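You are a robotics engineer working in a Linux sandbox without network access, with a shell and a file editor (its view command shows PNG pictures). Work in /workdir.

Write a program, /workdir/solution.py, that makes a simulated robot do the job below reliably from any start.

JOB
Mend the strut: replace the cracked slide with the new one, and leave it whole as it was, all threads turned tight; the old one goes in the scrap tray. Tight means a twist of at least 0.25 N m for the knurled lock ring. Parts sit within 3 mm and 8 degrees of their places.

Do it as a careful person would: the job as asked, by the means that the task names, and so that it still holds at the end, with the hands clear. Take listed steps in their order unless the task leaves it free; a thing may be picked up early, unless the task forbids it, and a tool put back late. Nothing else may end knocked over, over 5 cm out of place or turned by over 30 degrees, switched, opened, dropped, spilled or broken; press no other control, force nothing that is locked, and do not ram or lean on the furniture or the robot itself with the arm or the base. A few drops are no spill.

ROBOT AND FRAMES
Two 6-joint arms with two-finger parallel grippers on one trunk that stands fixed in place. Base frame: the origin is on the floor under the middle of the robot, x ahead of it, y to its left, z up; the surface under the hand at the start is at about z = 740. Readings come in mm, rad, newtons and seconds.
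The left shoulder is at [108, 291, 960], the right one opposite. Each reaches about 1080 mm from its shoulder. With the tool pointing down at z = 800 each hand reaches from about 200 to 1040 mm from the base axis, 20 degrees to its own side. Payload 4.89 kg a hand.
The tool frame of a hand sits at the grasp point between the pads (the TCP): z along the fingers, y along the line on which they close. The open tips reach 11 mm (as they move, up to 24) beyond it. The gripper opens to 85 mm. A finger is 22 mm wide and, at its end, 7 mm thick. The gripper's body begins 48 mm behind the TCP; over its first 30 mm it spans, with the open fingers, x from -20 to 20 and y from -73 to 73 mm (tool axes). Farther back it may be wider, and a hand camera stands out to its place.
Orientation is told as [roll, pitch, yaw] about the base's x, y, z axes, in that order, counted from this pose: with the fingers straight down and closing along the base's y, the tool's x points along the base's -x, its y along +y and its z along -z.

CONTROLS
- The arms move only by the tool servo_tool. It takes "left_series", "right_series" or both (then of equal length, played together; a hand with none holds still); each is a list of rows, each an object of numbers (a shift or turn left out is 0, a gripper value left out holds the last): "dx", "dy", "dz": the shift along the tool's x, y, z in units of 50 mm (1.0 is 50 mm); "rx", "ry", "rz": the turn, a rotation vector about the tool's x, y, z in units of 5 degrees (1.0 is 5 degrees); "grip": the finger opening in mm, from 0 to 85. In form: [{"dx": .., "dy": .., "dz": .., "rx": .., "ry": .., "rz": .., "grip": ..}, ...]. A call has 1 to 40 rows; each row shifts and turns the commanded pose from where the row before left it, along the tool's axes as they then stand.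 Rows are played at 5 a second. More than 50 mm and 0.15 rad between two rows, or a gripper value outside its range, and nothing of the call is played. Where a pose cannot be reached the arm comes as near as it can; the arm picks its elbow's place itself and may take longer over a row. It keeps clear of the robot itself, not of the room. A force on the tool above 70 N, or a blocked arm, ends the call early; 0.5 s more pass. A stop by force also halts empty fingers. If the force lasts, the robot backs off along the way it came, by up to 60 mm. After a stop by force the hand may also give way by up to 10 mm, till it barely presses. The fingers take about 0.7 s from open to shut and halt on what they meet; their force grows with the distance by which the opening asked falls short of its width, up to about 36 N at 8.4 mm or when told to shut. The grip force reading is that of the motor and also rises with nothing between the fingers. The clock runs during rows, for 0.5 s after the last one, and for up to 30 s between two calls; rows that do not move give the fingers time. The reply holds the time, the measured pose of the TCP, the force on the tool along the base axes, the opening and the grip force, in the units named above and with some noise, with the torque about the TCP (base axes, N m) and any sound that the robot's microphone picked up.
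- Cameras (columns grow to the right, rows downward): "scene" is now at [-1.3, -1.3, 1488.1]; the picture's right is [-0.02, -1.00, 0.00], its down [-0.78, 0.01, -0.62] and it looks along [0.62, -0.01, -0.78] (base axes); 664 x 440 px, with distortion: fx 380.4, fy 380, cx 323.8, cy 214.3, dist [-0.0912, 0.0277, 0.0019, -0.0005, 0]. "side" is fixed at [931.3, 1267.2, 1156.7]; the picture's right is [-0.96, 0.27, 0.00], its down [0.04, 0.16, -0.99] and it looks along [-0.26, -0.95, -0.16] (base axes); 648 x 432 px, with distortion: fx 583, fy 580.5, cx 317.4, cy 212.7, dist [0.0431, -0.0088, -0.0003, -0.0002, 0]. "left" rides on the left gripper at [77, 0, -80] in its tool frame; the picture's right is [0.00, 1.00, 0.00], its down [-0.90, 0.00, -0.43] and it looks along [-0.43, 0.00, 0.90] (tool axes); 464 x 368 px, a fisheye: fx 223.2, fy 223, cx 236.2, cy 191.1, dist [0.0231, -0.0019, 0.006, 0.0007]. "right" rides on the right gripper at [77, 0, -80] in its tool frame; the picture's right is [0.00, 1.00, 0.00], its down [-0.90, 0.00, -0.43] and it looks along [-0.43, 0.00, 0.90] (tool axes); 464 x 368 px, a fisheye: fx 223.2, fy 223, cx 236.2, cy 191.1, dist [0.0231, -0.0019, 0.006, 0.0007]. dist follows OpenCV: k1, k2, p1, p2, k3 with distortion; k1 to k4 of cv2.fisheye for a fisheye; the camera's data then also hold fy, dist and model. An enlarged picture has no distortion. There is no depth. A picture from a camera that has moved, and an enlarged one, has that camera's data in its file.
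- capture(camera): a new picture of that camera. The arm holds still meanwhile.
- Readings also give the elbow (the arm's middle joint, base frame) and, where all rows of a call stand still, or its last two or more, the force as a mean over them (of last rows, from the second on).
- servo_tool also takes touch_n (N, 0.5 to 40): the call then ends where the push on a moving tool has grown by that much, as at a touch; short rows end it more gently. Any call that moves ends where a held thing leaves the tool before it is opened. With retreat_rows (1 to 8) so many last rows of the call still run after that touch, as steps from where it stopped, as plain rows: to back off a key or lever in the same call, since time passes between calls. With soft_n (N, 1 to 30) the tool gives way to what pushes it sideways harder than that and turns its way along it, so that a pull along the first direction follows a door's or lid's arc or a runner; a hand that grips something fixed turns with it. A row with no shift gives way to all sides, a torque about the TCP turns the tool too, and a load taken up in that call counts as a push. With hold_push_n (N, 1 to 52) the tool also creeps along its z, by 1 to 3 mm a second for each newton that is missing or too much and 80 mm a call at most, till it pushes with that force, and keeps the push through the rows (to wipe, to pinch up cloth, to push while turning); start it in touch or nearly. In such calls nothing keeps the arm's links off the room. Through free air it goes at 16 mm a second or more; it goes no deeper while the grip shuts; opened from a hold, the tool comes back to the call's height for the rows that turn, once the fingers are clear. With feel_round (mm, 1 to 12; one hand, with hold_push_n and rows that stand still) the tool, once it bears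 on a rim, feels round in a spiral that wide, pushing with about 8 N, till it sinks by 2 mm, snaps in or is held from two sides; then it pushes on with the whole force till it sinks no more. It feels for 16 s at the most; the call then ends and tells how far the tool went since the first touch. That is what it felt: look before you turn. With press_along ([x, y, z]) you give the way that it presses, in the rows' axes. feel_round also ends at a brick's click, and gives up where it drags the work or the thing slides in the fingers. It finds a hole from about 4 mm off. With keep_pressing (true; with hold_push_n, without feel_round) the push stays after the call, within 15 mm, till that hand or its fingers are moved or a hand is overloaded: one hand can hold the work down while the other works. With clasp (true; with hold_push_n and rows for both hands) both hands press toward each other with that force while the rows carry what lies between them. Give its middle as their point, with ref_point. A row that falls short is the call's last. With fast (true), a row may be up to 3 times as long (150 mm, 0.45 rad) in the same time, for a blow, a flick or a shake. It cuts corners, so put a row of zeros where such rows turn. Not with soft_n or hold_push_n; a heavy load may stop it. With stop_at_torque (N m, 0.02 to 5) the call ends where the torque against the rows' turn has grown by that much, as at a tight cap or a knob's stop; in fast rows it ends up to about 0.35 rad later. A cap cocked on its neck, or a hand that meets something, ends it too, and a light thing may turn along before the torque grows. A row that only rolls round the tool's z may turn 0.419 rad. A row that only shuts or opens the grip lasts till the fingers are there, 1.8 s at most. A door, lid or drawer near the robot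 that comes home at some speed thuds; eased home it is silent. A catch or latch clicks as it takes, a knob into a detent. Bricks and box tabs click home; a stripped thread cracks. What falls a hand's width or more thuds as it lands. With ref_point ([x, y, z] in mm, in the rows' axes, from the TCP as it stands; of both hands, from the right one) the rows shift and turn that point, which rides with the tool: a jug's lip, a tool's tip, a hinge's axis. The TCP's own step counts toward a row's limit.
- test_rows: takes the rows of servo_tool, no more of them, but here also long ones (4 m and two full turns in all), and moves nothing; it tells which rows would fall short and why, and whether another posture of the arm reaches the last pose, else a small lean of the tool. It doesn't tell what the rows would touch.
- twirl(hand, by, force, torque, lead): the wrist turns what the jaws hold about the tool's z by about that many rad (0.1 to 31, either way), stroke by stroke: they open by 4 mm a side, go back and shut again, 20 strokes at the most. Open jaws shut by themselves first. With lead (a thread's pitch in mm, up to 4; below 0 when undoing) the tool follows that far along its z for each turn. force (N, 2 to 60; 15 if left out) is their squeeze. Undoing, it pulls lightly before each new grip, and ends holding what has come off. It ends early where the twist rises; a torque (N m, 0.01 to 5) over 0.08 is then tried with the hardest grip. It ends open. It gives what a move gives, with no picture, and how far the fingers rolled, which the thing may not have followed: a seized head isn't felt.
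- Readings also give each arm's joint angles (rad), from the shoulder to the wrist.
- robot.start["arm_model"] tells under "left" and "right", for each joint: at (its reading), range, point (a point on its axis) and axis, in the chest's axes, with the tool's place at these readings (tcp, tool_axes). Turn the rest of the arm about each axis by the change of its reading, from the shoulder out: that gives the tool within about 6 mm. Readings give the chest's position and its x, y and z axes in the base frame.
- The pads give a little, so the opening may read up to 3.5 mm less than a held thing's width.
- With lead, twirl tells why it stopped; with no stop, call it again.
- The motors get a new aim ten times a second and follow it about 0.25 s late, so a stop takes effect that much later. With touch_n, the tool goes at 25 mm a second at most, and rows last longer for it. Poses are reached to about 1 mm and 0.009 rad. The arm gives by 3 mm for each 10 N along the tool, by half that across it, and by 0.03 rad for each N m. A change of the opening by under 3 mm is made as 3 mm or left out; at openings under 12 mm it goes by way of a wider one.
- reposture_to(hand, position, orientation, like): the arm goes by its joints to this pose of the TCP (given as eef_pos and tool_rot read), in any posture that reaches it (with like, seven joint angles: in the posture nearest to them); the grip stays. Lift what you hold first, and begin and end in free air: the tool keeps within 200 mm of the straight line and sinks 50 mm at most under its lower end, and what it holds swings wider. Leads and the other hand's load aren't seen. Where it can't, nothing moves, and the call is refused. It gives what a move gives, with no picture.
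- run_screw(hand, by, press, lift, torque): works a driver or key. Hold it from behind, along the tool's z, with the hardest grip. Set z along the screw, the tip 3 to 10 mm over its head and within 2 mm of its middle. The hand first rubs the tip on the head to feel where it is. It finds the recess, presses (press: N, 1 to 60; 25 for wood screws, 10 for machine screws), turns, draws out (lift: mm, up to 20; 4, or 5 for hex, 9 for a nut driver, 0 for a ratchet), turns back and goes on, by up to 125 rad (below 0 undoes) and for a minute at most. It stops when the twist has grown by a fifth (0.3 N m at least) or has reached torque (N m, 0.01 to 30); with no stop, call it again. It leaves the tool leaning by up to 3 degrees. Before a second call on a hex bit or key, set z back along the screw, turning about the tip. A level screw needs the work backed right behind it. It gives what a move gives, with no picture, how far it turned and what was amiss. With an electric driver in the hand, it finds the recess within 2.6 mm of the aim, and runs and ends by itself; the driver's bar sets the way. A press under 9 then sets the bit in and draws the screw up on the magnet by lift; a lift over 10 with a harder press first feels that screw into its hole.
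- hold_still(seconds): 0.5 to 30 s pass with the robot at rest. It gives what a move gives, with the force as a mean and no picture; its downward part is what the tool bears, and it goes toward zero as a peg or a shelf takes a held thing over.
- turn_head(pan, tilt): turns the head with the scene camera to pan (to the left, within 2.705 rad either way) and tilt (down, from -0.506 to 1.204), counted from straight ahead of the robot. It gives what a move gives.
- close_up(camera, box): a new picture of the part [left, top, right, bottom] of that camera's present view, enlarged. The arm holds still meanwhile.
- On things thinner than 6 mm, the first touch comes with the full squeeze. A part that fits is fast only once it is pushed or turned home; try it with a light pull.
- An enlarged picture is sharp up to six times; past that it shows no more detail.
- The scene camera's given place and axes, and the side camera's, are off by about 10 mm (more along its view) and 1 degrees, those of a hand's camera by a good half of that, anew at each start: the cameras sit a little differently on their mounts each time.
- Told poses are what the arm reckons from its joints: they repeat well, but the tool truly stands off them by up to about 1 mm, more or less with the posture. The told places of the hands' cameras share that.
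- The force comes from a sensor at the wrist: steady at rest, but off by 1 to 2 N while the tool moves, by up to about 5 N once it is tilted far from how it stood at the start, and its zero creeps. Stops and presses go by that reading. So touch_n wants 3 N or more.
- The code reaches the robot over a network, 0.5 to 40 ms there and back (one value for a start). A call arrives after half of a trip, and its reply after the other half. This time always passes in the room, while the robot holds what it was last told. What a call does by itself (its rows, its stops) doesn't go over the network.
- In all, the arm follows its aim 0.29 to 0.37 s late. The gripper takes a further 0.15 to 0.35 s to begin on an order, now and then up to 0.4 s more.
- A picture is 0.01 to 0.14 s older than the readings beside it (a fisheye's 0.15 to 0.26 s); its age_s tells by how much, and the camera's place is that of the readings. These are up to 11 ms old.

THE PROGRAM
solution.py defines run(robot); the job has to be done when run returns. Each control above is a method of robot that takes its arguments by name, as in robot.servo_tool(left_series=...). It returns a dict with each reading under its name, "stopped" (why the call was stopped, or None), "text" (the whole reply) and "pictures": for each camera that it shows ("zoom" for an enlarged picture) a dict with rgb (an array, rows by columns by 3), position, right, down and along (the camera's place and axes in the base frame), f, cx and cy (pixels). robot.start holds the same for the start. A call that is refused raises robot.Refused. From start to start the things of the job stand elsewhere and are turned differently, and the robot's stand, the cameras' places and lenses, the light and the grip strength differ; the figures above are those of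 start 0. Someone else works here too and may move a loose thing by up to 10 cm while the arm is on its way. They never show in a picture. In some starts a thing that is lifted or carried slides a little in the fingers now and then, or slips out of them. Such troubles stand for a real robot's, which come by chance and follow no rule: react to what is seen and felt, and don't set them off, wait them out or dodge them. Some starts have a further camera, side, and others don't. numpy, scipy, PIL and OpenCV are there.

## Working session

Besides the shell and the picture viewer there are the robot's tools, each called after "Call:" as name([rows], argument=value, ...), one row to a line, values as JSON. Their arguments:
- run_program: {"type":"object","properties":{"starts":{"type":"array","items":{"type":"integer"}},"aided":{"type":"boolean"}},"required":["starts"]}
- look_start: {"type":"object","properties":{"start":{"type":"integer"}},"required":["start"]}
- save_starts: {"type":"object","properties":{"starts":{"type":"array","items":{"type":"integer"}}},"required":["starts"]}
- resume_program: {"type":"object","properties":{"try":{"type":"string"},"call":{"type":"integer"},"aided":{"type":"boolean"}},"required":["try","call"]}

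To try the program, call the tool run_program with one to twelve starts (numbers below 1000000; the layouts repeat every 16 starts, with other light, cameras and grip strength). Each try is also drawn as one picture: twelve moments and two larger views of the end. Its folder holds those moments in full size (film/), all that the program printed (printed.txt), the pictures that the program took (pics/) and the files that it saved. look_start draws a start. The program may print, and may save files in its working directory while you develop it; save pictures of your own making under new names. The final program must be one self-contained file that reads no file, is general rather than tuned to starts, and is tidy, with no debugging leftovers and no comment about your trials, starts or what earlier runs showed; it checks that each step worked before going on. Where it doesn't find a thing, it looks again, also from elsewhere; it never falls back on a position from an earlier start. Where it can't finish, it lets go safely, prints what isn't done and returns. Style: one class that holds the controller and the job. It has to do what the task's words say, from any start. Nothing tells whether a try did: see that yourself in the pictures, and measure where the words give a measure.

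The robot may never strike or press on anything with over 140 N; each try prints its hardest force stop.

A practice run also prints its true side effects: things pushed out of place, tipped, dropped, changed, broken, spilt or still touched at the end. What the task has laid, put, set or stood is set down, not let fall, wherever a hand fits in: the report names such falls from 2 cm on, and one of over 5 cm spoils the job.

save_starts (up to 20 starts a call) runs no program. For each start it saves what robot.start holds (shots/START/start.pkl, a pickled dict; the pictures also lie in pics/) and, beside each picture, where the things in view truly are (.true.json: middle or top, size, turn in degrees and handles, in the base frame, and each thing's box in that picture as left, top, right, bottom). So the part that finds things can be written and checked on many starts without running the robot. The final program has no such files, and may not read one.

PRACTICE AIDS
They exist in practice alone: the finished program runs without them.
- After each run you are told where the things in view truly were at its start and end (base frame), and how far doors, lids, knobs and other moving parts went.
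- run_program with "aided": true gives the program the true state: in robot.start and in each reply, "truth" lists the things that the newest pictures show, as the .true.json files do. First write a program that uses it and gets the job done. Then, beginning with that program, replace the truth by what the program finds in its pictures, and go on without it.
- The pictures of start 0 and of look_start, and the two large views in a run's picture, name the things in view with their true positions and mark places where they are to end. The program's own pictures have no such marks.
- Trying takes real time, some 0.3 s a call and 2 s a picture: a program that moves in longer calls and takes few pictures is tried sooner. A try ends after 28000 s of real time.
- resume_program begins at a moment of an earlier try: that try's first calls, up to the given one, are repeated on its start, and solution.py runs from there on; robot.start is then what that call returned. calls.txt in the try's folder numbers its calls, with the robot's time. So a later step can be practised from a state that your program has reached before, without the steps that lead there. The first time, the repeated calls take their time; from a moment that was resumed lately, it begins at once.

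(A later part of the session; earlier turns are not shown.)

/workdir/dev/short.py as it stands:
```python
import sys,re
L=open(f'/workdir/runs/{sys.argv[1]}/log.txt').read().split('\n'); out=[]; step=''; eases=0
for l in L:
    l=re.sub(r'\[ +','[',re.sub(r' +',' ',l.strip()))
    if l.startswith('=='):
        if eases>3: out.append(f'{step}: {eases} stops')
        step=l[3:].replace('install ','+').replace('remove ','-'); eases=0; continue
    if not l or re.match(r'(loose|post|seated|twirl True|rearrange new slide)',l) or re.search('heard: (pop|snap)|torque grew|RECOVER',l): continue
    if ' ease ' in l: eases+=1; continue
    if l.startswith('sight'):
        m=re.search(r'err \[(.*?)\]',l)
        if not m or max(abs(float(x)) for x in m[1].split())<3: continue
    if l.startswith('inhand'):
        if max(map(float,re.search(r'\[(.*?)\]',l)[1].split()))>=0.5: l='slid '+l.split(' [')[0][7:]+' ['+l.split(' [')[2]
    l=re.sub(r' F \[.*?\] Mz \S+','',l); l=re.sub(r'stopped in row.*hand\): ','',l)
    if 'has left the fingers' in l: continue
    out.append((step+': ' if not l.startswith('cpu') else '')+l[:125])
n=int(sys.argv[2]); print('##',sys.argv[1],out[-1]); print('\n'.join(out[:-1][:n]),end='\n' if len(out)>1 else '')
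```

```bash
cd /workdir; cat src/b_vision*; cat src/a_geo* | head -70
```

```text
# ---------------------------------------------------------------- vision

BINS = 12


def project(lens, points):
    """Pixels of points given in a camera's own frame."""
    x, y, z = np.moveaxis(points, -1, 0)
    if lens.get("model") == "fisheye":
        off = np.hypot(x, y) + 1e-9
        angle = np.arctan2(off, z)
        gain = angle * np.polyval([*lens["dist"][::-1], 1], np.minimum(angle, 1.6) ** 2) / off
        a, b = x * gain, y * gain
    else:
        a, b = x / np.maximum(z, 1), y / np.maximum(z, 1)
        if "dist" in lens:
            k1, k2, p1, p2, k3 = lens["dist"]
            r2 = np.minimum(a * a + b * b, 4)
            gain = np.polyval([k3, k2, k1, 1], r2)
            a, b = (a * gain + 2 * p1 * a * b + p2 * (r2 + 2 * a * a),
                    b * gain + 2 * p2 * a * b + p1 * (r2 + 2 * b * b))
    return np.stack([lens["cx"] + lens["f"] * a, lens["cy"] + lens.get("fy", lens["f"]) * b], -1)


def camera_pose(picture):
    pose = np.eye(4)
    axes = np.c_[picture["right"], picture["down"], picture["along"]]
    pose[:3, :3] = Rotation.from_matrix(axes).as_matrix()
    pose[:3, 3] = picture["position"]
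    return pose


def edge_maps(rgb):
    """Edge points to a fraction of a pixel, and per direction the distance to the nearest and its number."""
    image = cv2.GaussianBlur(np.log(rgb.astype(np.float32) + 60), (0, 0), 1.2)
    gx, gy = (cv2.Sobel(image, cv2.CV_32F, k, 1 - k, scale=1 / 8) for k in (1, 0))
    xx, yy, xy = (gx * gx).mean(2), (gy * gy).mean(2), (gx * gy).mean(2)
    strength = np.sqrt((xx + yy + np.hypot(xx - yy, 2 * xy)) / 2)
    angle = np.arctan2(2 * xy, xx - yy) / 2
    cols, rows = np.meshgrid(*(np.arange(n, dtype=np.float32) for n in strength.shape[::-1]))
    far_before, before, after, far_after = (
        cv2.remap(strength, cols + s * np.cos(angle), rows + s * np.sin(angle), cv2.INTER_LINEAR, borderValue=1e3)
        for s in (-3.5, -1, 1, 3.5))
    floor = np.clip(3.5 * np.percentile(strength, 35), 0.009, 0.02)
    ridge = (strength >= before) & (strength > after) & (strength > 1.4 * np.minimum(far_before, far_after) + floor)
    _, piece, facts, _ = cv2.connectedComponentsWithStats(ridge.astype(np.uint8))
    ridge &= facts[piece, cv2.CC_STAT_AREA] >= 7
    slide = (after - before) / np.maximum(2 * (2 * strength - before - after), 1e-9)
    places = np.dstack([cols + slide * np.cos(angle), rows + slide * np.sin(angle)])
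    distances, nearest = [], []
    for k in range(BINS):
        chosen = ridge & (np.abs(np.sin(angle - k * np.pi / BINS)) < 0.3)
        chosen[0, 0] = True
        distance, label = cv2.distanceTransformWithLabels((~chosen).astype(np.uint8), cv2.DIST_L2, 5,
                                                          labelType=cv2.DIST_LABEL_PIXEL)
        distances.append(distance)
        nearest.append(np.flatnonzero(chosen).astype(np.int32)[label - 1])
    return places.reshape(-1, 2), np.array(distances), np.array(nearest)


def outline(view, body, pose, others, most=500):
    """The visible edge points of a posed shape: their numbers and their normals in the picture."""
    eye = view["pose"][:3, 3]
    facing = np.einsum("nfk,nk->nf", body.faces, apply(inv(pose), eye) - body.points) > 0
    index = np.flatnonzero((facing[:, 0] != facing[:, 1]) | (body.sharp & facing[:, 0]))
    to_camera = inv(view["pose"]) @ pose
    pixels = project(view, apply(to_camera, body.points[index]))
    index = index[((pixels > 3) & (pixels < np.array(view["rgb"].shape[1::-1]) - 4)).all(1)]
    index = index[::len(index) // (2 * most) + 1]
    index = index[~hidden(apply(pose, body.points[index]), eye, [(body, pose), *others, *view["hand"]])]
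    ends = [project(view, apply(to_camera, body.points[index] + s * body.tangents[index])) for s in (-0.2, 0.2)]
    along = ends[1] - ends[0]
    length = norm(along, axis=1)
    keep = length > 0.3 * np.median(length) if len(index) else np.zeros(0, bool)
    return index[keep], (along[keep] / length[keep, None])[:, ::-1] * [1, -1]


def lookup(view, pixels, normals, table):
    bins = np.round(np.arctan2(normals[:, 1], normals[:, 0]) * BINS / np.pi).astype(int) % BINS
    cols, rows = np.moveaxis(np.clip(pixels.round(), 0, np.array(table.shape[:0:-1]) - 1).astype(int), -1, 0)
    return table[bins, rows, cols]


def edge_scores(views, body, pose, others, shifts, slack, colour=None, most=120):
    """For each shift of the pose, the share of its outline that has an edge within about slack mm, by that colour."""
    total, count = np.zeros(len(shifts)), 0
    for view in views:
        index, normals = outline(view, body, pose, others, most)
        back = inv(view["pose"])
        points = apply(back @ pose, body.points[index])
        width = np.maximum(slack * view["f"] / norm(points, axis=1), 1.5)
        pixels = project(view, points + (shifts @ back[:3, :3].T)[:, None])
        hits = np.exp(-0.5 * (lookup(view, pixels, normals, view["edges"][1]) / width) ** 2)
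        if colour:
            hits *= 0.3 + 0.7 * lookup(view, pixels, normals, spread_colour(view, colour))
        total += hits.sum(1)
        count += len(index)
    return total / max(count, 20)


def refine(views, body, pose, others, spread, pivot, slack=2.0, mount_spread=np.zeros(6)):
    """Draws a shape's outline onto the edges in the views.

    spread tells how far the pose may be off along and about the axes of the pivot (mm, rad), mount_spread the
    same for the camera on its mount. Returns the pose and the correction of the mount.
    """
    scale = np.r_[spread, mount_spread]
    state = np.zeros(12)
    lever = inv(pivot) @ pose
    for width in np.geomspace(slack, 0.25, 6):
        posed = [dict(view, pose=view["pose"] @ twist(state[6:])) for view in views]
        outlines = [outline(view, body, pivot @ twist(state[:6]) @ lever, others) for view in posed]
        for _ in range(3):
            matrix, vector = np.eye(12), -state / np.maximum(scale, 1e-9)
            for view, (index, normals) in zip(views, outlines):
                to_camera = inv(view["pose"] @ twist(state[6:])) @ pivot @ twist(state[:6])
                own = apply(lever, body.points[index])
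                points = apply(to_camera, own)
                pixels = project(view, points)
                found = view["edges"][0][lookup(view, pixels, normals, view["edges"][2])]
                per_mm = view["f"] / norm(points, axis=1)
                miss = norm(found - pixels, axis=1) / np.maximum(width * per_mm, 1.2)
                weight = np.exp(-0.25 * miss ** 2) / np.maximum(0.6 * per_mm, 1.5) / np.sqrt(1 + len(index) / 200)
                pull = np.stack([((project(view, points + 0.01 * e) - pixels) * normals).sum(1) / 0.01
                                 for e in np.eye(3)], 1)
                own_pull = pull @ to_camera[:3, :3]
                rows = np.c_[own_pull, np.cross(own, own_pull), -pull, -np.cross(points, pull)]
                rows *= scale * weight[:, None]
                matrix += rows.T @ rows
                vector += rows.T @ (weight * ((found - pixels) * normals).sum(1))
            state += scale * np.linalg.solve(matrix, vector)
    return pivot @ twist(state[:6]) @ lever, twist(state[6:])


def balance(rgb):
    """The gains that give the green bench mat its usual colour in a camera's pictures."""
    pixels = cv2.blur(rgb, (3, 3)).reshape(-1, 3).astype(float)
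    light = pixels.sum(1)
    r, g, b = pixels.T / (light + 30)
    green = (g - r > 0.035) & (g - b > 0.005) & (light > 120)
    if green.sum() < 500:
        return np.ones(3)
    lit = green & (np.abs(light / np.percentile(light[green], 65) - 1) < 0.1)
    return [105, 129, 116] / np.median(pixels[lit], axis=0)


def colours(view):
    """How much each pixel looks like each kind of surface, from 0 to 1."""
    if "colours" in view:
        return view["colours"]
    image = cv2.GaussianBlur((view["rgb"] * view["gain"]).astype(np.float32), (0, 0), 0.7)
    r, g, b = np.moveaxis(image, 2, 0) / (image.sum(2) + 30)
    light = image.sum(2) / 350

    def over(value, level, blur=0.04):
        return np.clip((value - level) / blur + 0.5, 0, 1)

    green = over(g - r, 0.03, 0.03) * over(g - b, -0.005, 0.03)
    plain = (1 - green) * over(0.09, np.maximum(np.abs(r - b), np.abs(r - g)))
    kinds = {
        "mat": green * over(light, 0.25, 0.1),
        "wood": over(r - b, 0.08) * over(r - g, 0.02) * over(0.17, r - g) * over(0.17, g - b),
        "gold": over(g - b, 0.15) * over(r - g, -0.02),
        "blue": over(b - r, 0.11) * over(b - g, 0.07),
        "red": over(r - g, 0.2, 0.08) * over(0.08, g - b),
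        "pale": plain * over(light, 0.8, 0.3),
        "grey": plain * over(light, 0.45, 0.2),
        "light": np.log(light + 0.04),
        "dark": np.maximum(over(0.27, light, 0.1), plain * over(0.8, light, 0.2)) * over(0.1, np.abs(r - b))}
    view["colours"] = dict(kinds, ground=np.maximum(kinds["mat"], kinds["red"]), dull=1 - kinds["pale"])
    return view["colours"]


def spread_colour(view, colour):
    """A table for lookup that tells where a colour is within about a millimetre."""
    size = 2 * max(2, round(view["f"] / 160)) + 1
    near = cv2.dilate(colours(view)[colour], np.ones((size, size), np.uint8))
    return np.broadcast_to(near, (BINS, *near.shape))


def unoccluded(view, things):
    """A mask of the picture without the things, the gripper and a fisheye's black corners."""
    mask = np.ones(view["rgb"].shape[:2], np.uint8)
    for body, pose in [*view["hand"], *things]:
        for solid in body.solids:
            corners = solid.corners if len(solid.corners) > 16 else (solid.corners[:, None] + solid.corners) / 2
            seen = apply(inv(view["pose"]) @ pose, corners.reshape(-1, 3))
            if (seen[:, 2] > 0).any():
                pixels = np.clip(project(view, seen[seen[:, 2] > 0]), -4e3, 4e3).astype(np.int32)
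                cv2.fillConvexPoly(mask, cv2.convexHull(pixels), 0)
    if view.get("model") == "fisheye":
        rows, cols = np.indices(mask.shape)
        mask[np.hypot(cols - view["cx"], rows - view["cy"]) > 1.03 * view["f"]] = 0
    return mask.astype(np.float32)


def colour_at(views, colour, grid, things=()):
    """For each view and place of the grid how much it shows that colour there; NaN where the place is out of sight."""
    layers = []
    for view in views:
        seen = apply(inv(view["pose"]), grid)
        pixels = np.where(seen[..., 2:] > 20, project(view, seen), -9).astype(np.float32)
        value, valid = (cv2.remap(image, pixels, None, cv2.INTER_LINEAR)
                        for image in (colours(view)[colour], unoccluded(view, things)))
        layers.append(np.where(valid > 0.99, value, np.nan))
    return np.array(layers)


def seen_mean(values):
    return np.nansum(values, 0) / np.maximum(np.isfinite(values).sum(0), 1)


def patches(mask):
    """The rims of a map's patches, without thin lines. Small outlines are filled: polished parts show little else."""
    for rim in cv2.findContours(mask, cv2.RETR_LIST, cv2.CHAIN_APPROX_SIMPLE)[0]:
        if cv2.minEnclosingCircle(rim)[1] < 14:
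            cv2.fillConvexPoly(mask, cv2.convexHull(rim), 1)
    mask = cv2.morphologyEx(cv2.morphologyEx(mask, cv2.MORPH_OPEN, np.ones((3, 3))), cv2.MORPH_CLOSE, np.ones((7, 7)))
    return cv2.findContours(mask, cv2.RETR_EXTERNAL, cv2.CHAIN_APPROX_NONE)[0]


def plane_grid(centre, reach, cell):
    steps = np.arange(-(reach // cell), reach // cell + 1) * cell
    return np.stack(np.meshgrid(steps, steps, [0], indexing="ij"), -1)[:, :, 0] + np.asarray(centre, float)


def sweep(views, pattern, centre, reach, yaws, cell=5, keep=1, things=()):
    """The likeliest (score, pose) of a pattern on the bench; a pattern lists a thing's (colour, height, places)."""
    pad = int(max(norm(places, axis=1).max() for _, _, places in pattern) / cell) + 1
    grid = plane_grid(centre, reach + pad * cell, cell)
    size = len(grid) - 2 * pad
    maps = [seen_mean(colour_at(views, colour, grid + [0, 0, height], things)) for colour, height, _ in pattern]
    scores, best_yaw = np.zeros((size, size)), np.zeros((size, size))
    for yaw in yaws:
        score = np.ones((size, size))
        for layer, (_, _, places) in zip(maps, pattern):
            offsets = np.round(places @ frame(yaw=yaw)[:2, :2].T / cell).astype(int) + pad
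            score *= 0.1 + sum(layer[i:i + size, j:j + size] for i, j in offsets) / len(offsets)
        best_yaw[score > scores] = yaw
        scores = np.maximum(scores, score)
    grid, found = grid[pad:-pad, pad:-pad], []
    for _ in range(keep):
        top = np.unravel_index(scores.argmax(), scores.shape)
        found.append((scores[top] ** (1 / len(pattern)) - 0.1, frame(grid[top], best_yaw[top])))
        scores[norm(grid - grid[top], axis=2) < 35] = 0
    return found
"""Mend the strut: swap the cracked slide for the new one and put the strut together again.

Lengths are in mm, poses are 4 x 4 matrices. The strut's frame has its origin on the bench under
the post, x along the brace tube and z up; the pin's knob is on its +y side.
"""
from collections import Counter, namedtuple
from contextlib import suppress
from functools import lru_cache
from itertools import chain, groupby, islice, product

import cv2
import numpy as np
from numpy.linalg import inv, norm
from scipy.spatial import ConvexHull, cKDTree
from scipy.spatial.transform import Rotation

Shape = namedtuple("Shape", "points tangents faces sharp solids tree")
Solid = namedtuple("Solid", "corners planes centre radius")
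Part = namedtuple("Part", "colour middle size spot rests fitting loose")
Grasp = namedtuple("Grasp", "pose width")

UP = np.array([0.0, 0.0, 1.0])
STILL = np.zeros((1, 3))  # a list of shifts that moves nothing


# ---------------------------------------------------------------- geometry

def frame(shift=(0, 0, 0), yaw=0, pitch=0, roll=0):
    pose = np.eye(4)
    pose[:3, :3] = Rotation.from_euler("xyz", [roll, pitch, yaw], degrees=True).as_matrix()
    pose[:3, 3] = shift
    return pose


def twist(step):
    """The pose of a shift step[:3] with a rotation vector step[3:]."""
    pose = np.eye(4)
    pose[:3, :3] = Rotation.from_rotvec(step[3:]).as_matrix()
    pose[:3, 3] = step[:3]
    return pose


def untwist(pose):
    return np.r_[pose[:3, 3], Rotation.from_matrix(pose[:3, :3]).as_rotvec()]


def apply(pose, points):
    return np.asarray(points, float) @ pose[:3, :3].T + pose[:3, 3]


def yaw_of(pose):
    return bearing(pose[:3, 0])


def bearing(way):
    return np.degrees(np.arctan2(way[1], way[0]))


def turned(pose, point, axis, degrees):
    """The pose turned about an axis through a point."""
    return frame(point) @ twist(np.r_[0, 0, 0, np.radians(degrees) * axis]) @ frame(-point) @ pose


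def angle_between(a, b):
    return np.degrees(np.arctan2(norm(np.cross(a, b)), a @ b))


def best(matches):
    """The (score, pose) with the highest score."""
    return max(matches, key=lambda match: match[0])
```

```bash
cd /workdir; cat dev/off.py dev/sub.py dev/x9.py dev/dev.py dev/s.sh; sed -n 150,279p src/c_models.py
```

```text
import sys,glob,pickle,json
exec(''.join(open(f).read() for f in sorted(glob.glob('/workdir/src/*.py')))+open('/workdir/dev/dev.py').read())
src=open('/workdir/dev/vt.py').read(); exec(src[src.index('def overlay'):src.index("exec(open('/workdir/src/c_models")])
class Off(Dev):
    def __init__(s,run):
        f=open(f'/workdir/runs/{run}/views.pkl','rb'); s.V=[]; s.views=[]; s.blocked=[]
        while f.peek(1):
            x=pickle.load(f); s.V+=x if isinstance(x,list) else [x]
    def load(s,*idx):
        vs=[]
        for i in idx:
            p=s.V[i]; v=dict(p); v['pose']=camera_pose(p)@p['mount']; v['edges']=edge_maps(p['rgb']); v['hand']=[(gripper(round(p['width'])),p['tool'])]; vs.append(v)
        s.poses=dict(p['poses']); s.strut=p['strut']; s.held=p['held']; s.hold=p['hold'].copy(); s.T=p['truth']; s.tool=lambda:p['tool']; s.width=lambda:p['width']; s.zoom=lambda *a:vs[-1]
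        s.mount=p['mount']
        return vs
    def find(s,tag,held=None): return [i for i,v in enumerate(s.V) if tag in v['tag'] and (held is None or bool(v['held'])==held)]
    def draw(s,v,sc=1,box=None,edges=False):
        th=[(SHAPES[n],P) for n,P in s.poses.items() if n!=s.held and n!='leaflet']
        if s.held: th.append((SHAPES[s.held],s.tool()@s.hold))
        im=overlay(v,th,sc=sc,edges=edges)
        return im if box is None else im[int(box[1]*sc):int(box[3]*sc),int(box[0]*sc):int(box[2]*sc)]
import glob
def sub(old,new,count=1):
    hits=[f for f in sorted(glob.glob('/workdir/src/*.py')) if old in open(f).read()]
    assert len(hits)==1,(old[:60],hits)
    s=open(hits[0]).read(); assert count==0 or s.count(old)==count,(old[:60],s.count(old))
    open(hits[0],'w').write(s.replace(old,new))
def redef(name,new):
    """replace a whole def (method or function) by new text"""
    import re
    for f in sorted(glob.glob('/workdir/src/*.py')):
        L=open(f).read().split('\n')
        for i,l in enumerate(L):
            m=re.match(r'( *)def '+name+r'\(',l)
            if m and len(m[1])==len(new.lstrip('\n'))-len(new.lstrip()) or (m and not new.strip()):
                j=i+1
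                while j<len(L) and (not L[j].strip() or len(L[j])-len(L[j].lstrip())>len(m[1])): j+=1
                k=j
                while not L[k-1].strip(): k-=1
                L[i:(k if new.strip() else j)]=new.strip('\n').split('\n') if new.strip() else []
                open(f,'w').write('\n'.join(L)); return
    raise KeyError(name)
class Drop(Dev):
    def install(s,name):
        if name in s.todo and not s.on_strut(name):
            s.todo.remove(name); s.fetch(name,*s.fitting_poses(name))
            for k in range(40):
                p=s.at(s.rng.uniform(-55,110),s.rng.uniform(-45,50),0)
                if abs(apply(inv(s.strut),p)[0])<42 and abs(apply(inv(s.strut),p)[1])<42: continue
                poses=None
                for h in (3,15,30,50):
                    tool=frame(p+(12+h)*UP,s.heading()+s.rng.uniform(-180,180))@resting(name,PARTS[name].rests[0])@inv(s.hold)
                    if s.clear(tool,s.width()+8,2,load=(SHAPES[name],s.hold)): poses=s.route(tool)
                    if poses: break
                if poses:
                    s.play(poses); print('  DROP',name,s.rel(s.tool()@s.hold)); w=s.width(); s.held=None; s.grip(w+8); s.shift(25*UP); s.held=name
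                    raise RuntimeError('dropped on purpose')
            s.park()
        return super().install(name)
def run(robot):
    m=Drop(robot); m.rng=np.random.default_rng(int(abs(robot.start['left_eef_pos'][0]*100+robot.start['right_eef_pos'][1]*1000)))
    m.todo=['pin']+list(m.rng.choice(['spacer','collar','ring','cap'],2,replace=False)); guarded(m,m.work)


# ================= dev helpers
import pickle, time, builtins, traceback
LOG=None
ZERO=np.zeros((368,464,3),np.uint8)
def print(*a,**k): builtins.print(*a,**k,file=LOG,flush=True)
np.set_printoptions(precision=2,suppress=True,linewidth=200)
TN={'old slide':'cracked slide','new slide':'new slide','tube':'brace tube','pin':'brace pin','spacer':'spacer sleeve','collar':'strap collar','ring':'knurled lock ring','cap':'eye cap','tray':'scrap tray','leaflet':'strut leaflet'}
def ypr(T): return Rotation.from_matrix(T[:3,:3]).as_euler('xyz',degrees=True)[::-1].round(1)
class Dev(Mender):
    def __init__(s,robot):
        super().__init__(robot); s.views=[]; s.T={}; s.tag=''; s.note(robot.start)
        for f in ('capture','close_up'):
            def wrap(g):
                def h(**k):
                    r=g(**k); s.note(r); return r
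                return h
            try: setattr(robot,f,wrap(getattr(robot,f)))
            except Exception as e: print('nowrap',e)
    def note(s,r):
        for t in r.get('truth',[]) or []:
            if 'centre' in t: s.T[t['name']]=t
    def view(s,picture):
        v=super().view(picture)
        with open('views.pkl','ab') as f: pickle.dump(dict(picture,tool=s.tool(),width=s.width(),tag=s.tag,mount=s.mount,gain=s.gain,poses=dict(s.poses),held=s.held,hold=s.hold,truth=dict(s.T),strut=s.strut),f)
        return v
    def truth(s,*names):
        for n in names:
            t=s.T.get(TN[n])
            if t: print('   T',n,apply(inv(s.strut),t['centre']).round(1),round((t['yaw']-s.heading())%360-180,1),t['tilt'])
    def rel(s,T):
        t=inv(s.strut)@T; return f'{t[:3,3].round(1)} {ypr(t)}'
    def log(s,tag):
        r=s.reading
        extra=[l for l in r['text'].split('\n') if not l.startswith(('t:','left','right','chest','head','truth','stops so'))]
        print(f"{r['t']:.1f} {tag}: p",s.rel(s.tool()@DOWN) if s.strut is not None else '','F',((s.strut[:3,:3].T if s.strut is not None else np.eye(3))@s.read('ft_force')).round(1),'Mz',s.read('ft_torque')[2],'w',s.width(),' | '.join(x[:70] for x in extra))
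    def save(s): pass
    def match(s,*a):
        r=super().match(*a); s.M=(getattr(s,'M',[])+[r[0]])[-2:]; return r
    def look_in_hand(s):
        h=s.hold
        try: return super().look_in_hand()
        finally:
            d=untwist(inv(frame((0,0,15)))@s.hold@inv(h)@frame((0,0,15))); d[3:]*=57.3
            if max(s.M)<0.5 or norm(d[:3])>3 or norm(d[3:])>4: print(f'    inhand {s.held}',np.round(s.M,2),d.round(1))
    def sight(s,n,v):
        r=super().sight(n,v)
        if not r: print('    NOT THERE',n)
        elif n in s.poses and s.T.get(TN[n]): print('    sight',n,s.rel(s.poses[n]),s.err(n,s.poses[n]))
        return r
    def hunt(s,n,*a):
        super().hunt(n,*a); print('    HUNT',n,s.rel(s.poses[n]),s.err(n,s.poses[n]))
    def rearrange(s,n):
        print('    rearrange',n); return super().rearrange(n)
    def stroke(s,n,*a):
        r=super().stroke(n,*a)
        if r: print('    STROKE',n)
        return r
    def match_on_post(s,n,*a):
        r=super().match_on_post(n,*a); print(f'    post {n} {r[0]:.2f} {s.rel(r[1])}',s.err(n,r[1])); return r
    def match_loose(s,n,*a):
        r=super().match_loose(n,*a); print(f'    loose {n} {r[0]:.2f} {s.rel(r[1])}',s.err(n,r[1])); return r
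    def err(s,n,P):
        t=s.T.get(TN[n]); c={'tube':(94,0,0),'pin':(0,10.7,0),'collar':(-10.3,0,7),'cap':(0,0,27),'old slide':(13.7,0,15),'new slide':(13.7,0,15)}.get(n,PARTS[n].middle)
        if not t: return ''
        return f"err {(s.strut[:3,:3].T@(apply(P,c)-t['centre'])).round(1)} {(yaw_of(P)-t['yaw'])%360-180:.0f} tilt {t['tilt']}"
    def recover(s):
        s.log('  RECOVER held %s'%s.held); return super().recover()
    def ease(s,goal,force,step):
        r=super().ease(goal,force,step)
        if r>1.5: s.log(f'  ease f{force} short {r:.1f}')
        return r
    def attempt(s,step,name):
        print(f"== {s.reading['t']:.0f}s {step.__name__} {name}"); s.tag=step.__name__+' '+name
        s.states.append(dict(t=s.reading['t'],step=s.tag,hand=s.hand,strut=s.strut,mount=s.mount,gain=s.gain,lens=dict(s.lens,rgb=ZERO),poses=dict(s.poses),room=s.room.astype(np.uint8),bench=s.bench,aim=s.aim,fast=set(s.fast),threaded=s.threaded)); pickle.dump(s.states,open('states.pkl','wb'))
        try: return super().attempt(step,name)
        finally: s.save()
    states=[]
    def restore(s,blob):
        import zlib,base64
        d=pickle.loads(zlib.decompress(base64.b64decode(blob))); d.pop('t'); d.pop('step'); s.__dict__.update(d)
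        if s.room.shape[0]==201:
            r=np.zeros((449,449),np.uint8); r[24:425,24:425]=cv2.resize(s.room,(401,401)); s.room=r
            rim=max(cv2.findContours((r>0).astype(np.uint8),cv2.RETR_EXTERNAL,cv2.CHAIN_APPROX_SIMPLE)[0],key=cv2.contourArea)
            s.bench=cv2.erode(cv2.fillConvexPoly(np.zeros_like(r),cv2.convexHull(rim),1),np.ones((9,9)))
    def play(s,*a,**k):
        try: r=super().play(*a,**k)
        except RuntimeError: s.log('  play LOST '); raise
        t=s.reading['text']
        if 'heard' in t or 'leant' in t or (r and ('touch_n' not in k or 'changed by as much' not in r)): s.log('  play '+str(r)[:110])
        return r

def guarded(m,f):
    global LOG; LOG=open('log.txt','w'); t0=time.process_time()
    try: f()
    except Exception as e: print(traceback.format_exc()); builtins.print('FAILED',repr(e)[:100])
    m.save(); import resource; print('cpu',round(time.process_time()-t0),'t',m.reading['t'],'rss',resource.getrusage(0).ru_maxrss//1024)
def _ms(s,n,*a):
    r=Mender.match_seated(s,n,*a); print(f'    seated {n} {r[0]:.2f} {s.rel(r[1])}',s.err(n,r[1])); return r
Dev.match_seated=_ms
def _th(s,*a):
    r=Mender.twist_home(s,*a); print('    twirl',r,s.reading['stopped']); return r
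Dev.twist_home=_th
def _hk(s,*a):
    r=Mender.hook_tongue(s,*a)
    if not r: print('    HOOK MISS')
    return r
Dev.hook_tongue=_hk
#!/bin/bash
# short logs: only what is out of the ordinary
cd /workdir; for r in "$@"; do python3 dev/short.py $r ${N:-12}; done
    upright = pose if pose[2, 2] > 0 else pose @ over
    across = apply(upright, box(range(22, 41, 2), (-7, -2.5, 0, 2.5, 7), [29.5])).reshape(-1, 5, 3)
    contrasts = [row[np.isfinite(row)] for row in np.ptp(colour_at(views, "light", across, things), axis=2)]
    contrasts = [np.median(row) for row in contrasts if len(row) > 4]
    return pose if not contrasts else upright if max(contrasts) > 0.35 else upright @ over


def close_range(name):
    """The middle and the size of the piece of a part that a close picture should show."""
    return ((18, 0, 0), 90) if name == "tube" else (PARTS[name].middle, PARTS[name].size + 10)


def entry(fork, depth, aside=0, skew=0):
    """The tube's pose with the lower half of its tongue so deep in the fork, and its far end above the cradle."""
    return fork @ frame((43.9 - depth, aside, 28), skew, -4) @ frame((11.8, 0, 0))


def finger_reach(width):
    """How far the tips stand out beyond the TCP."""
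    return 24.5 - 0.0024 * (width - 10) ** 2


@lru_cache
def gripper(width):
    tip, half = finger_reach(width), width / 2
    side = [box((-11, 11), (half, half + 7.5), (tip - 37.5, tip)),
            np.vstack([box((-8, 8), (half + 7, half + 11), [tip - 14]),
                       box((-13, 13), (half + 7, half + 22), [tip - 38])]),
            np.vstack([box((-18, 18), (half + 1, half + 28), [tip - 40]), box((-20, 20), (5, 60 + half / 3), [-65])])]
    body = np.vstack([box((-20, 20), (-42, 42), [-48]), box((-38, 38), (-42, 42), (-95, -130))])
    housing = box((-57, -30), (-16, 16), (-84, -122))
    return shape(*side, *[corners * [1, -1, 1] for corners in side], body, housing, spacing=5)


def placing(name, goal, hold, width):
    """The hand's pose for setting a part down at the goal: leaning no further than it may, and off the ground."""
    tool = goal @ inv(hold)
    if name == "tube":
        slant = np.arctan2(tool[:3, 2] @ np.cross(goal[:3, 0], UP), -tool[2, 2])
        tool = turned(tool, goal[:3, 3], goal[:3, 0], np.degrees(slant))
    lean, _ = lean_and_spin(tool)
    if np.degrees(norm(lean)) > LEAN:
        tool = turned(tool, apply(goal, PARTS[name].middle), lean / norm(lean), LEAN - np.degrees(norm(lean)))
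    ground, part, hand = (lowest(*thing) for thing in
                          ((SHAPES[name], goal), (SHAPES[name], tool @ hold), (gripper(round(width)), tool)))
    return frame((ground - min(part, hand - 0.8)) * UP) @ tool


def lowest(body, pose):
    return min(apply(pose, solid.corners)[:, 2].min() for solid in body.solids)


def within(body, pose, points, margin=0):
    """Which points lie over the base plate of a posed shape."""
    plate = body.solids[0].corners
    outside = np.abs(apply(inv(pose), points) - plate.mean(0)) - np.ptp(plate, axis=0) / 2
    return np.all(outside[..., :2] < margin, axis=-1)


def posture(tool, axis, side):
    """The last joint's angle and balls (x, y, z, radius) round the arm's links, or None if the pose is out of reach."""
    tip, along = tool[:3, 3], tool[:3, 2]
    wrist = tip - 242 * along
    x, y = (wrist - axis)[:2]
    if np.hypot(x, y) < 230 or min(norm(tip[:2]), norm(wrist[:2])) < 300:
        return None
    swing = np.arctan2(y, x) + side * np.arcsin(134 / np.hypot(x, y))
    ahead, left = np.array([np.cos(swing), np.sin(swing), 0]), np.array([-np.sin(swing), np.cos(swing), 0])
    link = np.cross(along, left)
    if norm(link) < 0.3:
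        return None
    link /= norm(link)
    bend = wrist - 100 * link
    forearm_end = bend + side * 127 * left
    out, up = (forearm_end - axis) @ ahead, forearm_end[2] - axis[2]
    span = np.hypot(out, up)
    if not 200 < span < 811 or out < 60:
        return None
    rise = np.arctan2(up, out) + np.arccos((425 ** 2 + span ** 2 - 392 ** 2) / (2 * 425 * span))
    elbow = axis + 425 * (np.cos(rise) * ahead + [0, 0, np.sin(rise)]) - side * 7 * left
    forearm = (forearm_end - elbow) / 392
    links = [(elbow, forearm_end, 16, 44), (forearm_end - 70 * forearm, forearm_end + 9 * forearm, 4, 64),
             (forearm_end, bend, 6, 46), (bend - 20 * link, wrist, 6, 46),
             (wrist - 20 * along, tip - 140 * along, 6, 46), (*apply(tool, [(83, 0, -96), (55, 0, -108)]), 2, 26)]
    balls = np.vstack([np.linspace([*start, radius], [*end, radius], count) for start, end, count, radius in links])
    return np.arctan2(link @ tool[:3, 1], -link @ tool[:3, 0]), balls


def gap(points, body, pose):
    """At least so far are the points from a posed shape; it counts up to 40 mm."""
    points, least = apply(inv(pose), points), 40.0
    for solid in body.solids:
        near = points[norm(points - solid.centre, axis=1) < solid.radius + least]
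        if len(near):
            least = min(least, (near @ solid.planes[:, :3].T + solid.planes[:, 3]).max(1).min())
    return least


def ball_gap(balls, body, pose):
    """The distance between balls (x, y, z, radius) and the edges and faces of a posed shape."""
    centres = apply(inv(pose), balls[:, :3])
    distance = body.tree.query(centres, distance_upper_bound=100)[0]
    for solid in body.solids:
        if norm(centres - solid.centre, axis=1).min() < solid.radius + 100:
            normals, offsets = solid.planes[:, :3], solid.planes[:, 3]
            heights = centres @ normals.T + offsets
            feet = centres - heights.max(1, keepdims=True) * normals[heights.argmax(1)]
            over_face = (feet @ normals.T + offsets).max(1) < 0.01
            distance = np.minimum(distance, np.where(over_face, heights.max(1), np.inf))
    return (distance - balls[:, 3]).min()


def dots(body, pose, most=400):
    """Points along a posed shape's edges."""
    return apply(pose, body.points[::len(body.points) // most + 1])


def servo_row(before, after, grip):
    step = untwist(inv(before) @ after)
    values = np.r_[step[:3] / 50, np.degrees(step[3:]) / 5].round(6).tolist()
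    row = dict(zip(("dx", "dy", "dz", "rx", "ry", "rz"), values))
    return row if grip is None else dict(row, grip=float(grip))


def lean_and_spin(tool):
    """A tool's orientation as a turn about the vertical, followed by a lean away from straight down."""
    axis = np.cross([0, 0, -1], tool[:3, 2])
    lean = axis / max(norm(axis), 1e-9) * np.arccos(np.clip(-tool[2, 2], -1, 1))
    upright = twist(np.r_[0, 0, 0, -lean]) @ tool @ DOWN
    return lean, np.arctan2(upright[1, 0], upright[0, 0])
```

```bash
cd /workdir; N=14 dev/s.sh $(cd runs; ls -d 059_*) | cut -c1-200 | head -150
```

```text
## 059_start100 cpu 121 t 1290.4 rss 480
: HUNT new slide [453.4 97.5 -0.3] [-69.5 0.5 -0.1] err [-0.3 -0.3 -0.5] -1 tilt 0
280s -tube: slid tube [-0.4 -0.7 3.5 -0.2 0.9 -0.5]
369s +new slide: slid new slide [-3.1 -0. 3.9 0. 2.3 -0.2]
444s +tube: slid tube [-0.7 -0.2 4.1 2.6 0.5 0.5]
496s +pin: DROP pin [-45.3 26.9 49.9] [-8.6 0. -0.2]
496s +pin: pin: dropped on purpose
496s +pin: HUNT pin [-37.3 47.4 19.4] [-103. 0.2 0.5] err [-0.5 0.3 0.3] 180 tilt 90
542s +pin: rearrange pin
542s +pin: NOT THERE pin
542s +pin: pin: the pin can't be found
674s +pin: pin: the pin can't be found
772s +pin: pin: the pin can't be found
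880s +pin: pin: the pin can't be found
980s +pin: pin: the pin can't be found
## 059_start101 cpu 62 t 1223.2 rss 399
: HUNT new slide [385.1 -7.6 0.2] [-1.5 0.7 -0.1] err [-0.5 -2.2 -0. ] -0 tilt 0
293s -tube: slid tube [0.4 -0.1 0.3 -11.2 -0.8 -3. ]
512s +pin: DROP pin [-46.2 11.6 21.6] [150.1 0.1 -0.1]
512s +pin: pin: dropped on purpose
512s +pin: HUNT pin [-46.4 10.7 20.6] [149.5 0.1 -0.3] err [-0.9 -1.1 1.6] 1 tilt 90
563s +pin: 7 stops
627s +spacer: DROP spacer [-55.1 43.8 61.9] [134.1 -0. -0. ]
627s +spacer: spacer: dropped on purpose
627s +spacer: HUNT spacer [-128.5 82.3 0.8] [0. 0. 0.1] err [-0.6 -1.8 0.9] 10 tilt 180
899s +cap: DROP cap [49.8 47.7 41.6] [-108.1 -0. 0.2]
899s +cap: cap: dropped on purpose
899s +cap: HUNT cap [49.2 46.8 12.4] [72.4 0. 0.3] err [-0.2 -1. 0.5] 180 tilt 0
947s +cap: rearrange cap
947s +cap: cap: the cap does not go down the post
## 059_start104 cpu 262 t 2452.7 rss 543
: HUNT new slide [334.4 47.7 -0.1] [-159. -0.1 -0.3] err [1.2 0.6 -0.2] 0 tilt 0
224s -spacer: slid spacer [0.4 -0. -4.1 -0. 0.3 -0. ]
326s scrap old slide: slid old slide [0.5 -0. 0.3 0. -4. -0.1]
383s +new slide: slid new slide [-9.6 -0. 17.4 -0. 2.6 0.2]
478s +pin: DROP pin [44.2 37.6 34.4] [-27.3 0. 0.1]
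478s +pin: pin: dropped on purpose
478s +pin: HUNT pin [113.6 95.5 7.5] [119.8 0.6 -0.5] err [1.8 -0.3 0.1] -0 tilt 90
526s +pin: rearrange pin
632s +collar: DROP collar [-50.1 -52.4 27.4] [-89.5 -0.1 -0.2]
632s +collar: collar: dropped on purpose
632s +collar: HUNT collar [-78. -191.2 15.8] [-89. -20.5 90.2] err [-20.6 -141.2 -5.3] -9 tilt 31
751s +collar: rearrange collar
751s +collar: NOT THERE collar
751s +collar: HUNT collar [-91.9 -190.7 14.2] [-88.8 -21.6 -90.1] err [-20.5 -140.5 -7. ] -9 tilt 31
## 059_start110 cpu 83 t 1227.8 rss 564
: HUNT new slide [438.3 -8.1 -0. ] [161.4 -0.2 -0.1] err [-0.5 1. -1.5] 0 tilt 0
300s -tube: 319.3 play LOST : p [97. 92.5 63.9] [-0.2 16.1 -0.1] w 0.0 heard: thud | the held thing left the tool; the comman
300s -tube: HUNT tube [14.2 89.9 14.9] [1.4 0.7 6.6] err [-0.9 1. -0.7] 0 tilt 9
447s +tube: slid tube [0.3 0.2 -1.6 1.2 -7.2 0.8]
521s +pin: DROP pin [-44.9 11.2 69.7] [35.6 0.4 -0. ]
521s +pin: pin: dropped on purpose
521s +pin: HUNT pin [-144.1 58. 6.6] [-131. -0.2 2.6] err [-0.4 0.9 -1.3] 180 tilt 90
566s +pin: pin: the pin has slid too far in the fingers
671s +collar: DROP collar [105.6 57.3 14.6] [110.5 0.1 -0.2]
671s +collar: collar: dropped on purpose
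671s +collar: HUNT collar [104.5 66.2 2.4] [119.7 3. 2.6] err [0.7 1.8 -8.5] 9 tilt 25
782s +collar: NOT THERE collar
782s +collar: HUNT collar [104.9 65.2 1.4] [110.5 2.2 0.9] err [-0.6 -0.1 -9.6] -1 tilt 25
782s +collar: inhand collar [0.11 0.43] [0.5 -0. -4.4 -0.1 23.2 0.2]
## 059_start96 cpu 163 t 1536.9 rss 569
: HUNT new slide [204.5 -83.7 0.4] [-172. -0.1 0.3] err [0.4 -0.4 0.8] -0 tilt 0
470s +pin: DROP pin [69.4 -31.5 69.7] [-157.4 0.1 0.1]
470s +pin: pin: dropped on purpose
470s +pin: HUNT pin [35.4 -97.1 8.1] [-42.9 -0.7 -0.1] err [0.6 0.7 1.4] 180 tilt 90
556s +spacer: DROP spacer [-54.1 -20.4 41.6] [55.2 -0.2 0.1]
556s +spacer: spacer: dropped on purpose
556s +spacer: HUNT spacer [-52.9 -13.7 13. ] [0. 1.4 0.5] err [0.4 0.2 1.2] -54 tilt 0
611s +spacer: rearrange spacer
611s +spacer: 653.8 play LOST : p [-85.1 -0.2 76.6] [-0.1 0.3 0.3] w 0.0 the held thing left the tool; the comman
611s +spacer: HUNT spacer [-90.3 36.4 1.7] [0. -0.4 -0.9] err [1. -0.2 1.9] -67 tilt 0
712s +collar: DROP collar [81.4 46.9 62.1] [8.7 -0. 0.1]
712s +collar: collar: dropped on purpose
712s +collar: HUNT collar [-186.8 -170.7 16.1] [-88.6 -19.4 90. ] err [-260.2 -221.9 -1. ] -92 tilt 31
844s +collar: rearrange collar
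## 059_start97 cpu 102 t 1447.8 rss 464
: HUNT new slide [346.1 1.2 -0.6] [155. -0.2 0.1] err [0.1 1.8 -1.4] 0 tilt 0
102s -ring: slid ring [-5.2 0. 1.1 0. -1.9 -0. ]
102s -ring: 4 stops
297s -tube: 315.7 play LOST : p [97.1 92.6 84.5] [0.1 16. -0.1] w 0.0 heard: thud | the held thing left the tool; the comma
297s -tube: HUNT tube [14.3 125. 14.1] [-1.2 0.9 62.9] err [0.6 1.7 -1.4] -0 tilt 60
444s +tube: rearrange tube
444s +tube: slid tube [2.4 0.7 -0.2 18.3 -0.4 -0.3]
444s +tube: rearrange tube
559s +pin: DROP pin [97.1 22.2 68.9] [-58.6 -0.3 -0.1]
559s +pin: pin: dropped on purpose
559s +pin: HUNT pin [121. 2.4 20.1] [-72. -0.8 -0.6] err [0.6 1.4 -0. ] -180 tilt 90
647s -pin: rearrange pin
705s +tube: rearrange tube
863s +collar: 885.3 play LOST : p [111.2 118.6 87.1] [49.9 -0.4 0. ] w 0.0 the held thing left the tool; the comma
## 059_start98 cpu 270 t 1709.7 rss 479
: HUNT new slide [143.8 127.3 -0.3] [84.7 0. 0.3] err [-0.1 -1. -1. ] -0 tilt 0
90s -ring: slid ring [0.8 0. 4.9 -0. -2.2 -0. ]
90s -ring: 4 stops
283s -tube: 306.1 play LOST : p [-135.6 120.5 78.7] [-90. 16.2 -0.2] w 0.0 heard: thud | the held thing left the tool; the comm
283s -tube: tube: the tube can't be found
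540s +tube: tube: the tube can't be found
665s +tube: tube: the tube can't be found
816s +tube: tube: the tube can't be found
956s +tube: tube: the tube can't be found
1125s +tube: tube: the tube can't be found
1286s +tube: tube: the tube can't be found
1443s +tube: tube: the tube can't be found
1600s +tube: tube: the tube can't be found
1600s +tube: Traceback (most recent call last):
## 059_start99 cpu 78 t 1445.9 rss 460
: HUNT new slide [431. -64. -0.6] [-171.5 -0.3 -0.1] err [-0. 0.5 -0.1] -1 tilt 0
375s +new slide: inhand new slide [0.33 0.45] [-1. 0. 2.2 0. -2.8 0.5]
502s +pin: DROP pin [-42.1 -23. 22.4] [175.1 -0.4 0.2]
502s +pin: pin: dropped on purpose
502s +pin: HUNT pin [-42.4 -21. 20.2] [176.2 0.3 -0. ] err [0.3 0.4 1.1] 0 tilt 90
594s +spacer: DROP spacer [-27. 44.7 62. ] [129.7 0.2 0.1]
594s +spacer: spacer: dropped on purpose
594s +spacer: HUNT spacer [-5.7 186.2 1.5] [0. -0.2 -0.4] err [-0. 1.3 1.4] -108 tilt 0
867s +cap: NOT THERE cap
867s +cap: HUNT cap [-146. 170.2 1.2] [10.6 0. 0.1] err [0.7 1.4 1. ] 1 tilt 0
867s +cap: DROP cap [81.9 -40.5 26.7] [78.7 0. 0.1]
867s +cap: cap: dropped on purpose
867s +cap: HUNT cap [82.6 -39.7 12.9] [78.3 0.1 -0.1] err [0.9 1.2 1. ] 0 tilt 0
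944s +cap: rearrange cap
```

```bash
cd /workdir; N=60 dev/s.sh 059_start104 059_start96 | cut -c1-200; sed -n 100,150p src/c_models.py
```

```text
## 059_start104 cpu 262 t 2452.7 rss 543
: HUNT new slide [334.4 47.7 -0.1] [-159. -0.1 -0.3] err [1.2 0.6 -0.2] 0 tilt 0
224s -spacer: slid spacer [0.4 -0. -4.1 -0. 0.3 -0. ]
326s scrap old slide: slid old slide [0.5 -0. 0.3 0. -4. -0.1]
383s +new slide: slid new slide [-9.6 -0. 17.4 -0. 2.6 0.2]
478s +pin: DROP pin [44.2 37.6 34.4] [-27.3 0. 0.1]
478s +pin: pin: dropped on purpose
478s +pin: HUNT pin [113.6 95.5 7.5] [119.8 0.6 -0.5] err [1.8 -0.3 0.1] -0 tilt 90
526s +pin: rearrange pin
632s +collar: DROP collar [-50.1 -52.4 27.4] [-89.5 -0.1 -0.2]
632s +collar: collar: dropped on purpose
632s +collar: HUNT collar [-78. -191.2 15.8] [-89. -20.5 90.2] err [-20.6 -141.2 -5.3] -9 tilt 31
751s +collar: rearrange collar
751s +collar: NOT THERE collar
751s +collar: HUNT collar [-91.9 -190.7 14.2] [-88.8 -21.6 -90.1] err [-20.5 -140.5 -7. ] -9 tilt 31
751s +collar: collar: the collar lies where the fingers can't take it
915s +collar: rearrange collar
915s +collar: NOT THERE collar
915s +collar: HUNT collar [0.8 -0.2 104. ] [-178.3 -0. -0.1] err [75.7 40.5 93.5] -98 tilt 31
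915s +collar: collar: the collar lies where the fingers can't take it
1071s +collar: NOT THERE collar
1071s +collar: HUNT collar [0.7 -0.2 104. ] [-167.3 -0. -0.1] err [75.4 42.4 93.6] -87 tilt 31
1071s +collar: collar: the fingers have missed the collar
1231s +collar: NOT THERE collar
1231s +collar: HUNT collar [-60.4 -51.4 0.8] [-84.5 -0.3 8. ] err [2.3 -0.8 -9.7] -4 tilt 31
1231s +collar: rearrange collar
1231s +collar: NOT THERE collar
1231s +collar: HUNT collar [-60.1 -51.6 -0.6] [-85.8 -0. 8.2] err [2.7 -0.9 -11.2] -6 tilt 31
1231s +collar: rearrange collar
1231s +collar: sight collar [-59.7 -51.4 0. ] [-93.9 0.3 8.6] err [4.6 -0.7 -10.4] -14 tilt 31
1231s +collar: rearrange collar
1231s +collar: rearrange collar
1231s +collar: slid collar [1.1 -0. -0.8 0.1 7.9 -0.1]
1749s +cap: DROP cap [88.3 -30.7 61.7] [-79.3 0. 0.2]
1749s +cap: cap: dropped on purpose
1749s +cap: HUNT cap [99. -22.7 12.6] [72.2 0.2 0.1] err [1.7 -0.1 0.3] 179 tilt 0
2005s -tube: slid tube [-0.3 0.2 3.7 -1.5 -0.2 -0.3]
## 059_start96 cpu 163 t 1536.9 rss 569
: HUNT new slide [204.5 -83.7 0.4] [-172. -0.1 0.3] err [0.4 -0.4 0.8] -0 tilt 0
470s +pin: DROP pin [69.4 -31.5 69.7] [-157.4 0.1 0.1]
470s +pin: pin: dropped on purpose
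470s +pin: HUNT pin [35.4 -97.1 8.1] [-42.9 -0.7 -0.1] err [0.6 0.7 1.4] 180 tilt 90
556s +spacer: DROP spacer [-54.1 -20.4 41.6] [55.2 -0.2 0.1]
556s +spacer: spacer: dropped on purpose
556s +spacer: HUNT spacer [-52.9 -13.7 13. ] [0. 1.4 0.5] err [0.4 0.2 1.2] -54 tilt 0
611s +spacer: rearrange spacer
611s +spacer: 653.8 play LOST : p [-85.1 -0.2 76.6] [-0.1 0.3 0.3] w 0.0 the held thing left the tool; the comman
611s +spacer: HUNT spacer [-90.3 36.4 1.7] [0. -0.4 -0.9] err [1. -0.2 1.9] -67 tilt 0
712s +collar: DROP collar [81.4 46.9 62.1] [8.7 -0. 0.1]
712s +collar: collar: dropped on purpose
712s +collar: HUNT collar [-186.8 -170.7 16.1] [-88.6 -19.4 90. ] err [-260.2 -221.9 -1. ] -92 tilt 31
844s +collar: rearrange collar
844s +collar: NOT THERE collar
844s +collar: HUNT collar [76.3 62.3 1.9] [0.6 0.8 -2.9] err [-0.1 1.7 -4.6] -3 tilt 31
844s +collar: collar: the collar lies where the fingers can't take it
991s +collar: rearrange collar
991s +collar: NOT THERE collar
991s +collar: HUNT collar [77.2 62.8 1.1] [0. 1.1 -0.2] err [0.8 2.1 -5.4] -3 tilt 31
991s +collar: rearrange collar
991s +collar: NOT THERE collar
991s +collar: HUNT collar [76.6 60.9 2.4] [2.2 1.6 -8.6] err [0.3 0.8 -4.1] -1 tilt 31
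991s +collar: slid collar [-1.1 0. -3.3 0.2 21.9 -0.3]
1458s +cap: 1509.1 play fell short: p [-0.3 -0.5 252.6] [-0.1 -0.1 0. ] w 0.0
    "new slide": slide_part("dark", (0, 180)),
    "tube": Part("pale", (94, 0, 0), 250, (124, 92), [(1, 0)],
                 grasps((62, 0, 0), 22, (15.5, 17.5, 19), pitches=(15, 21, 8), axis=(1, 0, 0), turns=(13, -13)),
                 [grasp for x in (90, 120, 62, 150) for grasp in
                  grasps((x, 0, 0), 22, (15.5, 19), (0, 180), (0, 15, -15), (1, 0, 0), range(-100, 101, 10))]),
    "pin": Part("gold", (0, 14, 0), 80, (-30, 104), [(0, 0), (0, -90)],
                [grasp for y in (28, 32) for grasp in grasps((0, y, 0), 15.2, [21.5], [-90], (-15, -8, -22))],
                pinches((0, 26, 0), 15.2, (90, -90))),
    "spacer": Part("pale", (0, 0, 11), 70, (-92, 100), [(0, 0), (0, 90)],
                   grasps((0, 0, 16), 29.6, [18.5], around(30)), pinches((0, 0, 11), 29.6)),
    "collar": Part("pale", (-10, 0, 7), 85, (110, 152), [(0, 0), (-20, 90), (-20, -90)],
                   grasps((0, 0, 7), 30.5, [18.5], (0, 180, 30, -30, 150, -150)),
                   pinches((0, 0, 7), 30.5, both_ways(0, 18, 36)) + pinches((-10, 0, 7), 51.5, both_ways(90, 78))),
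    "ring": Part("gold", (0, 0, 8), 70, (40, 152), [(0, 0), (0, 90)],
                 grasps((0, 0, 8), 38, [16.5], around(30)), pinches((0, 0, 10), 38)),
    "cap": Part("dark", (0, 0, 24), 90, (-62, 160), [(0, 0), *[(pitch, 90) for pitch in (0, 30, -30, 60, -60, 90)]],
                grasps((0, 0, 13), 30.5, [13], around(30)), pinches((0, 0, 15), 30.5)),
}
ROUND = ("spacer", "ring")
SYMMETRY = {"spacer": 5, "ring": 5, "cap": 180}  # turns about their axis that don't show
LENGTHWISE = {"tube": 0, "pin": 1}  # the axis of the parts that lie on their side
SAG = frame(roll=-3.5)  # of the pin in its holes
PERCH = frame((3.8, 0, 0), pitch=-4.2)  # of the tube when its far end stays on the cradle's rim
SKEW = 20       # of the tube to the fork while the tongue's corner finds the slot
POST_TOP = 162
PITCH = 1.5     # of the ring's thread
THREAD = 4      # how far above its seat the ring is free of the thread
UNFAST = {"ring": THREAD, "cap": 3}  # the parts that have to be made fast, and how high they stand before that
TIGHT = 0.36    # N m, with a margin over what the job asks
GAPE = 14       # how much wider than a part the fingers open
LEAN = 38       # how far the hand may lean when it sets a part down
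HOVER = 60      # how high above a grasp the hand stops to look
BEARINGS = (180, 155, 130, 105)  # from the post, for carrying parts up and down beside it
CELL = 2.5      # of the map of the bench
MAP = 560       # how far it reaches from the post
SURE = 0.5      # the share of a part's outline that leaves no doubt
FOUND = 0.3     # the share of a part's outline that has to show


def resting(name, rest):
    """A part's pose when it lies on the plane z = 0 with that (pitch, roll) and has its middle over the origin."""
    pose = frame(pitch=rest[0], roll=rest[1])
    pose[:3, 3] = -apply(pose, PARTS[name].middle)
    pose[2, 3] -= lowest(SHAPES[name], pose)
    return pose


def which_way_up(views, pose, things):
    """A standing slide's pose, turned over if need be: its slot is open at the top only, and shows by its shade."""
    over = frame((0, 0, 30), roll=180)
    upright = pose if pose[2, 2] > 0 else pose @ over
```

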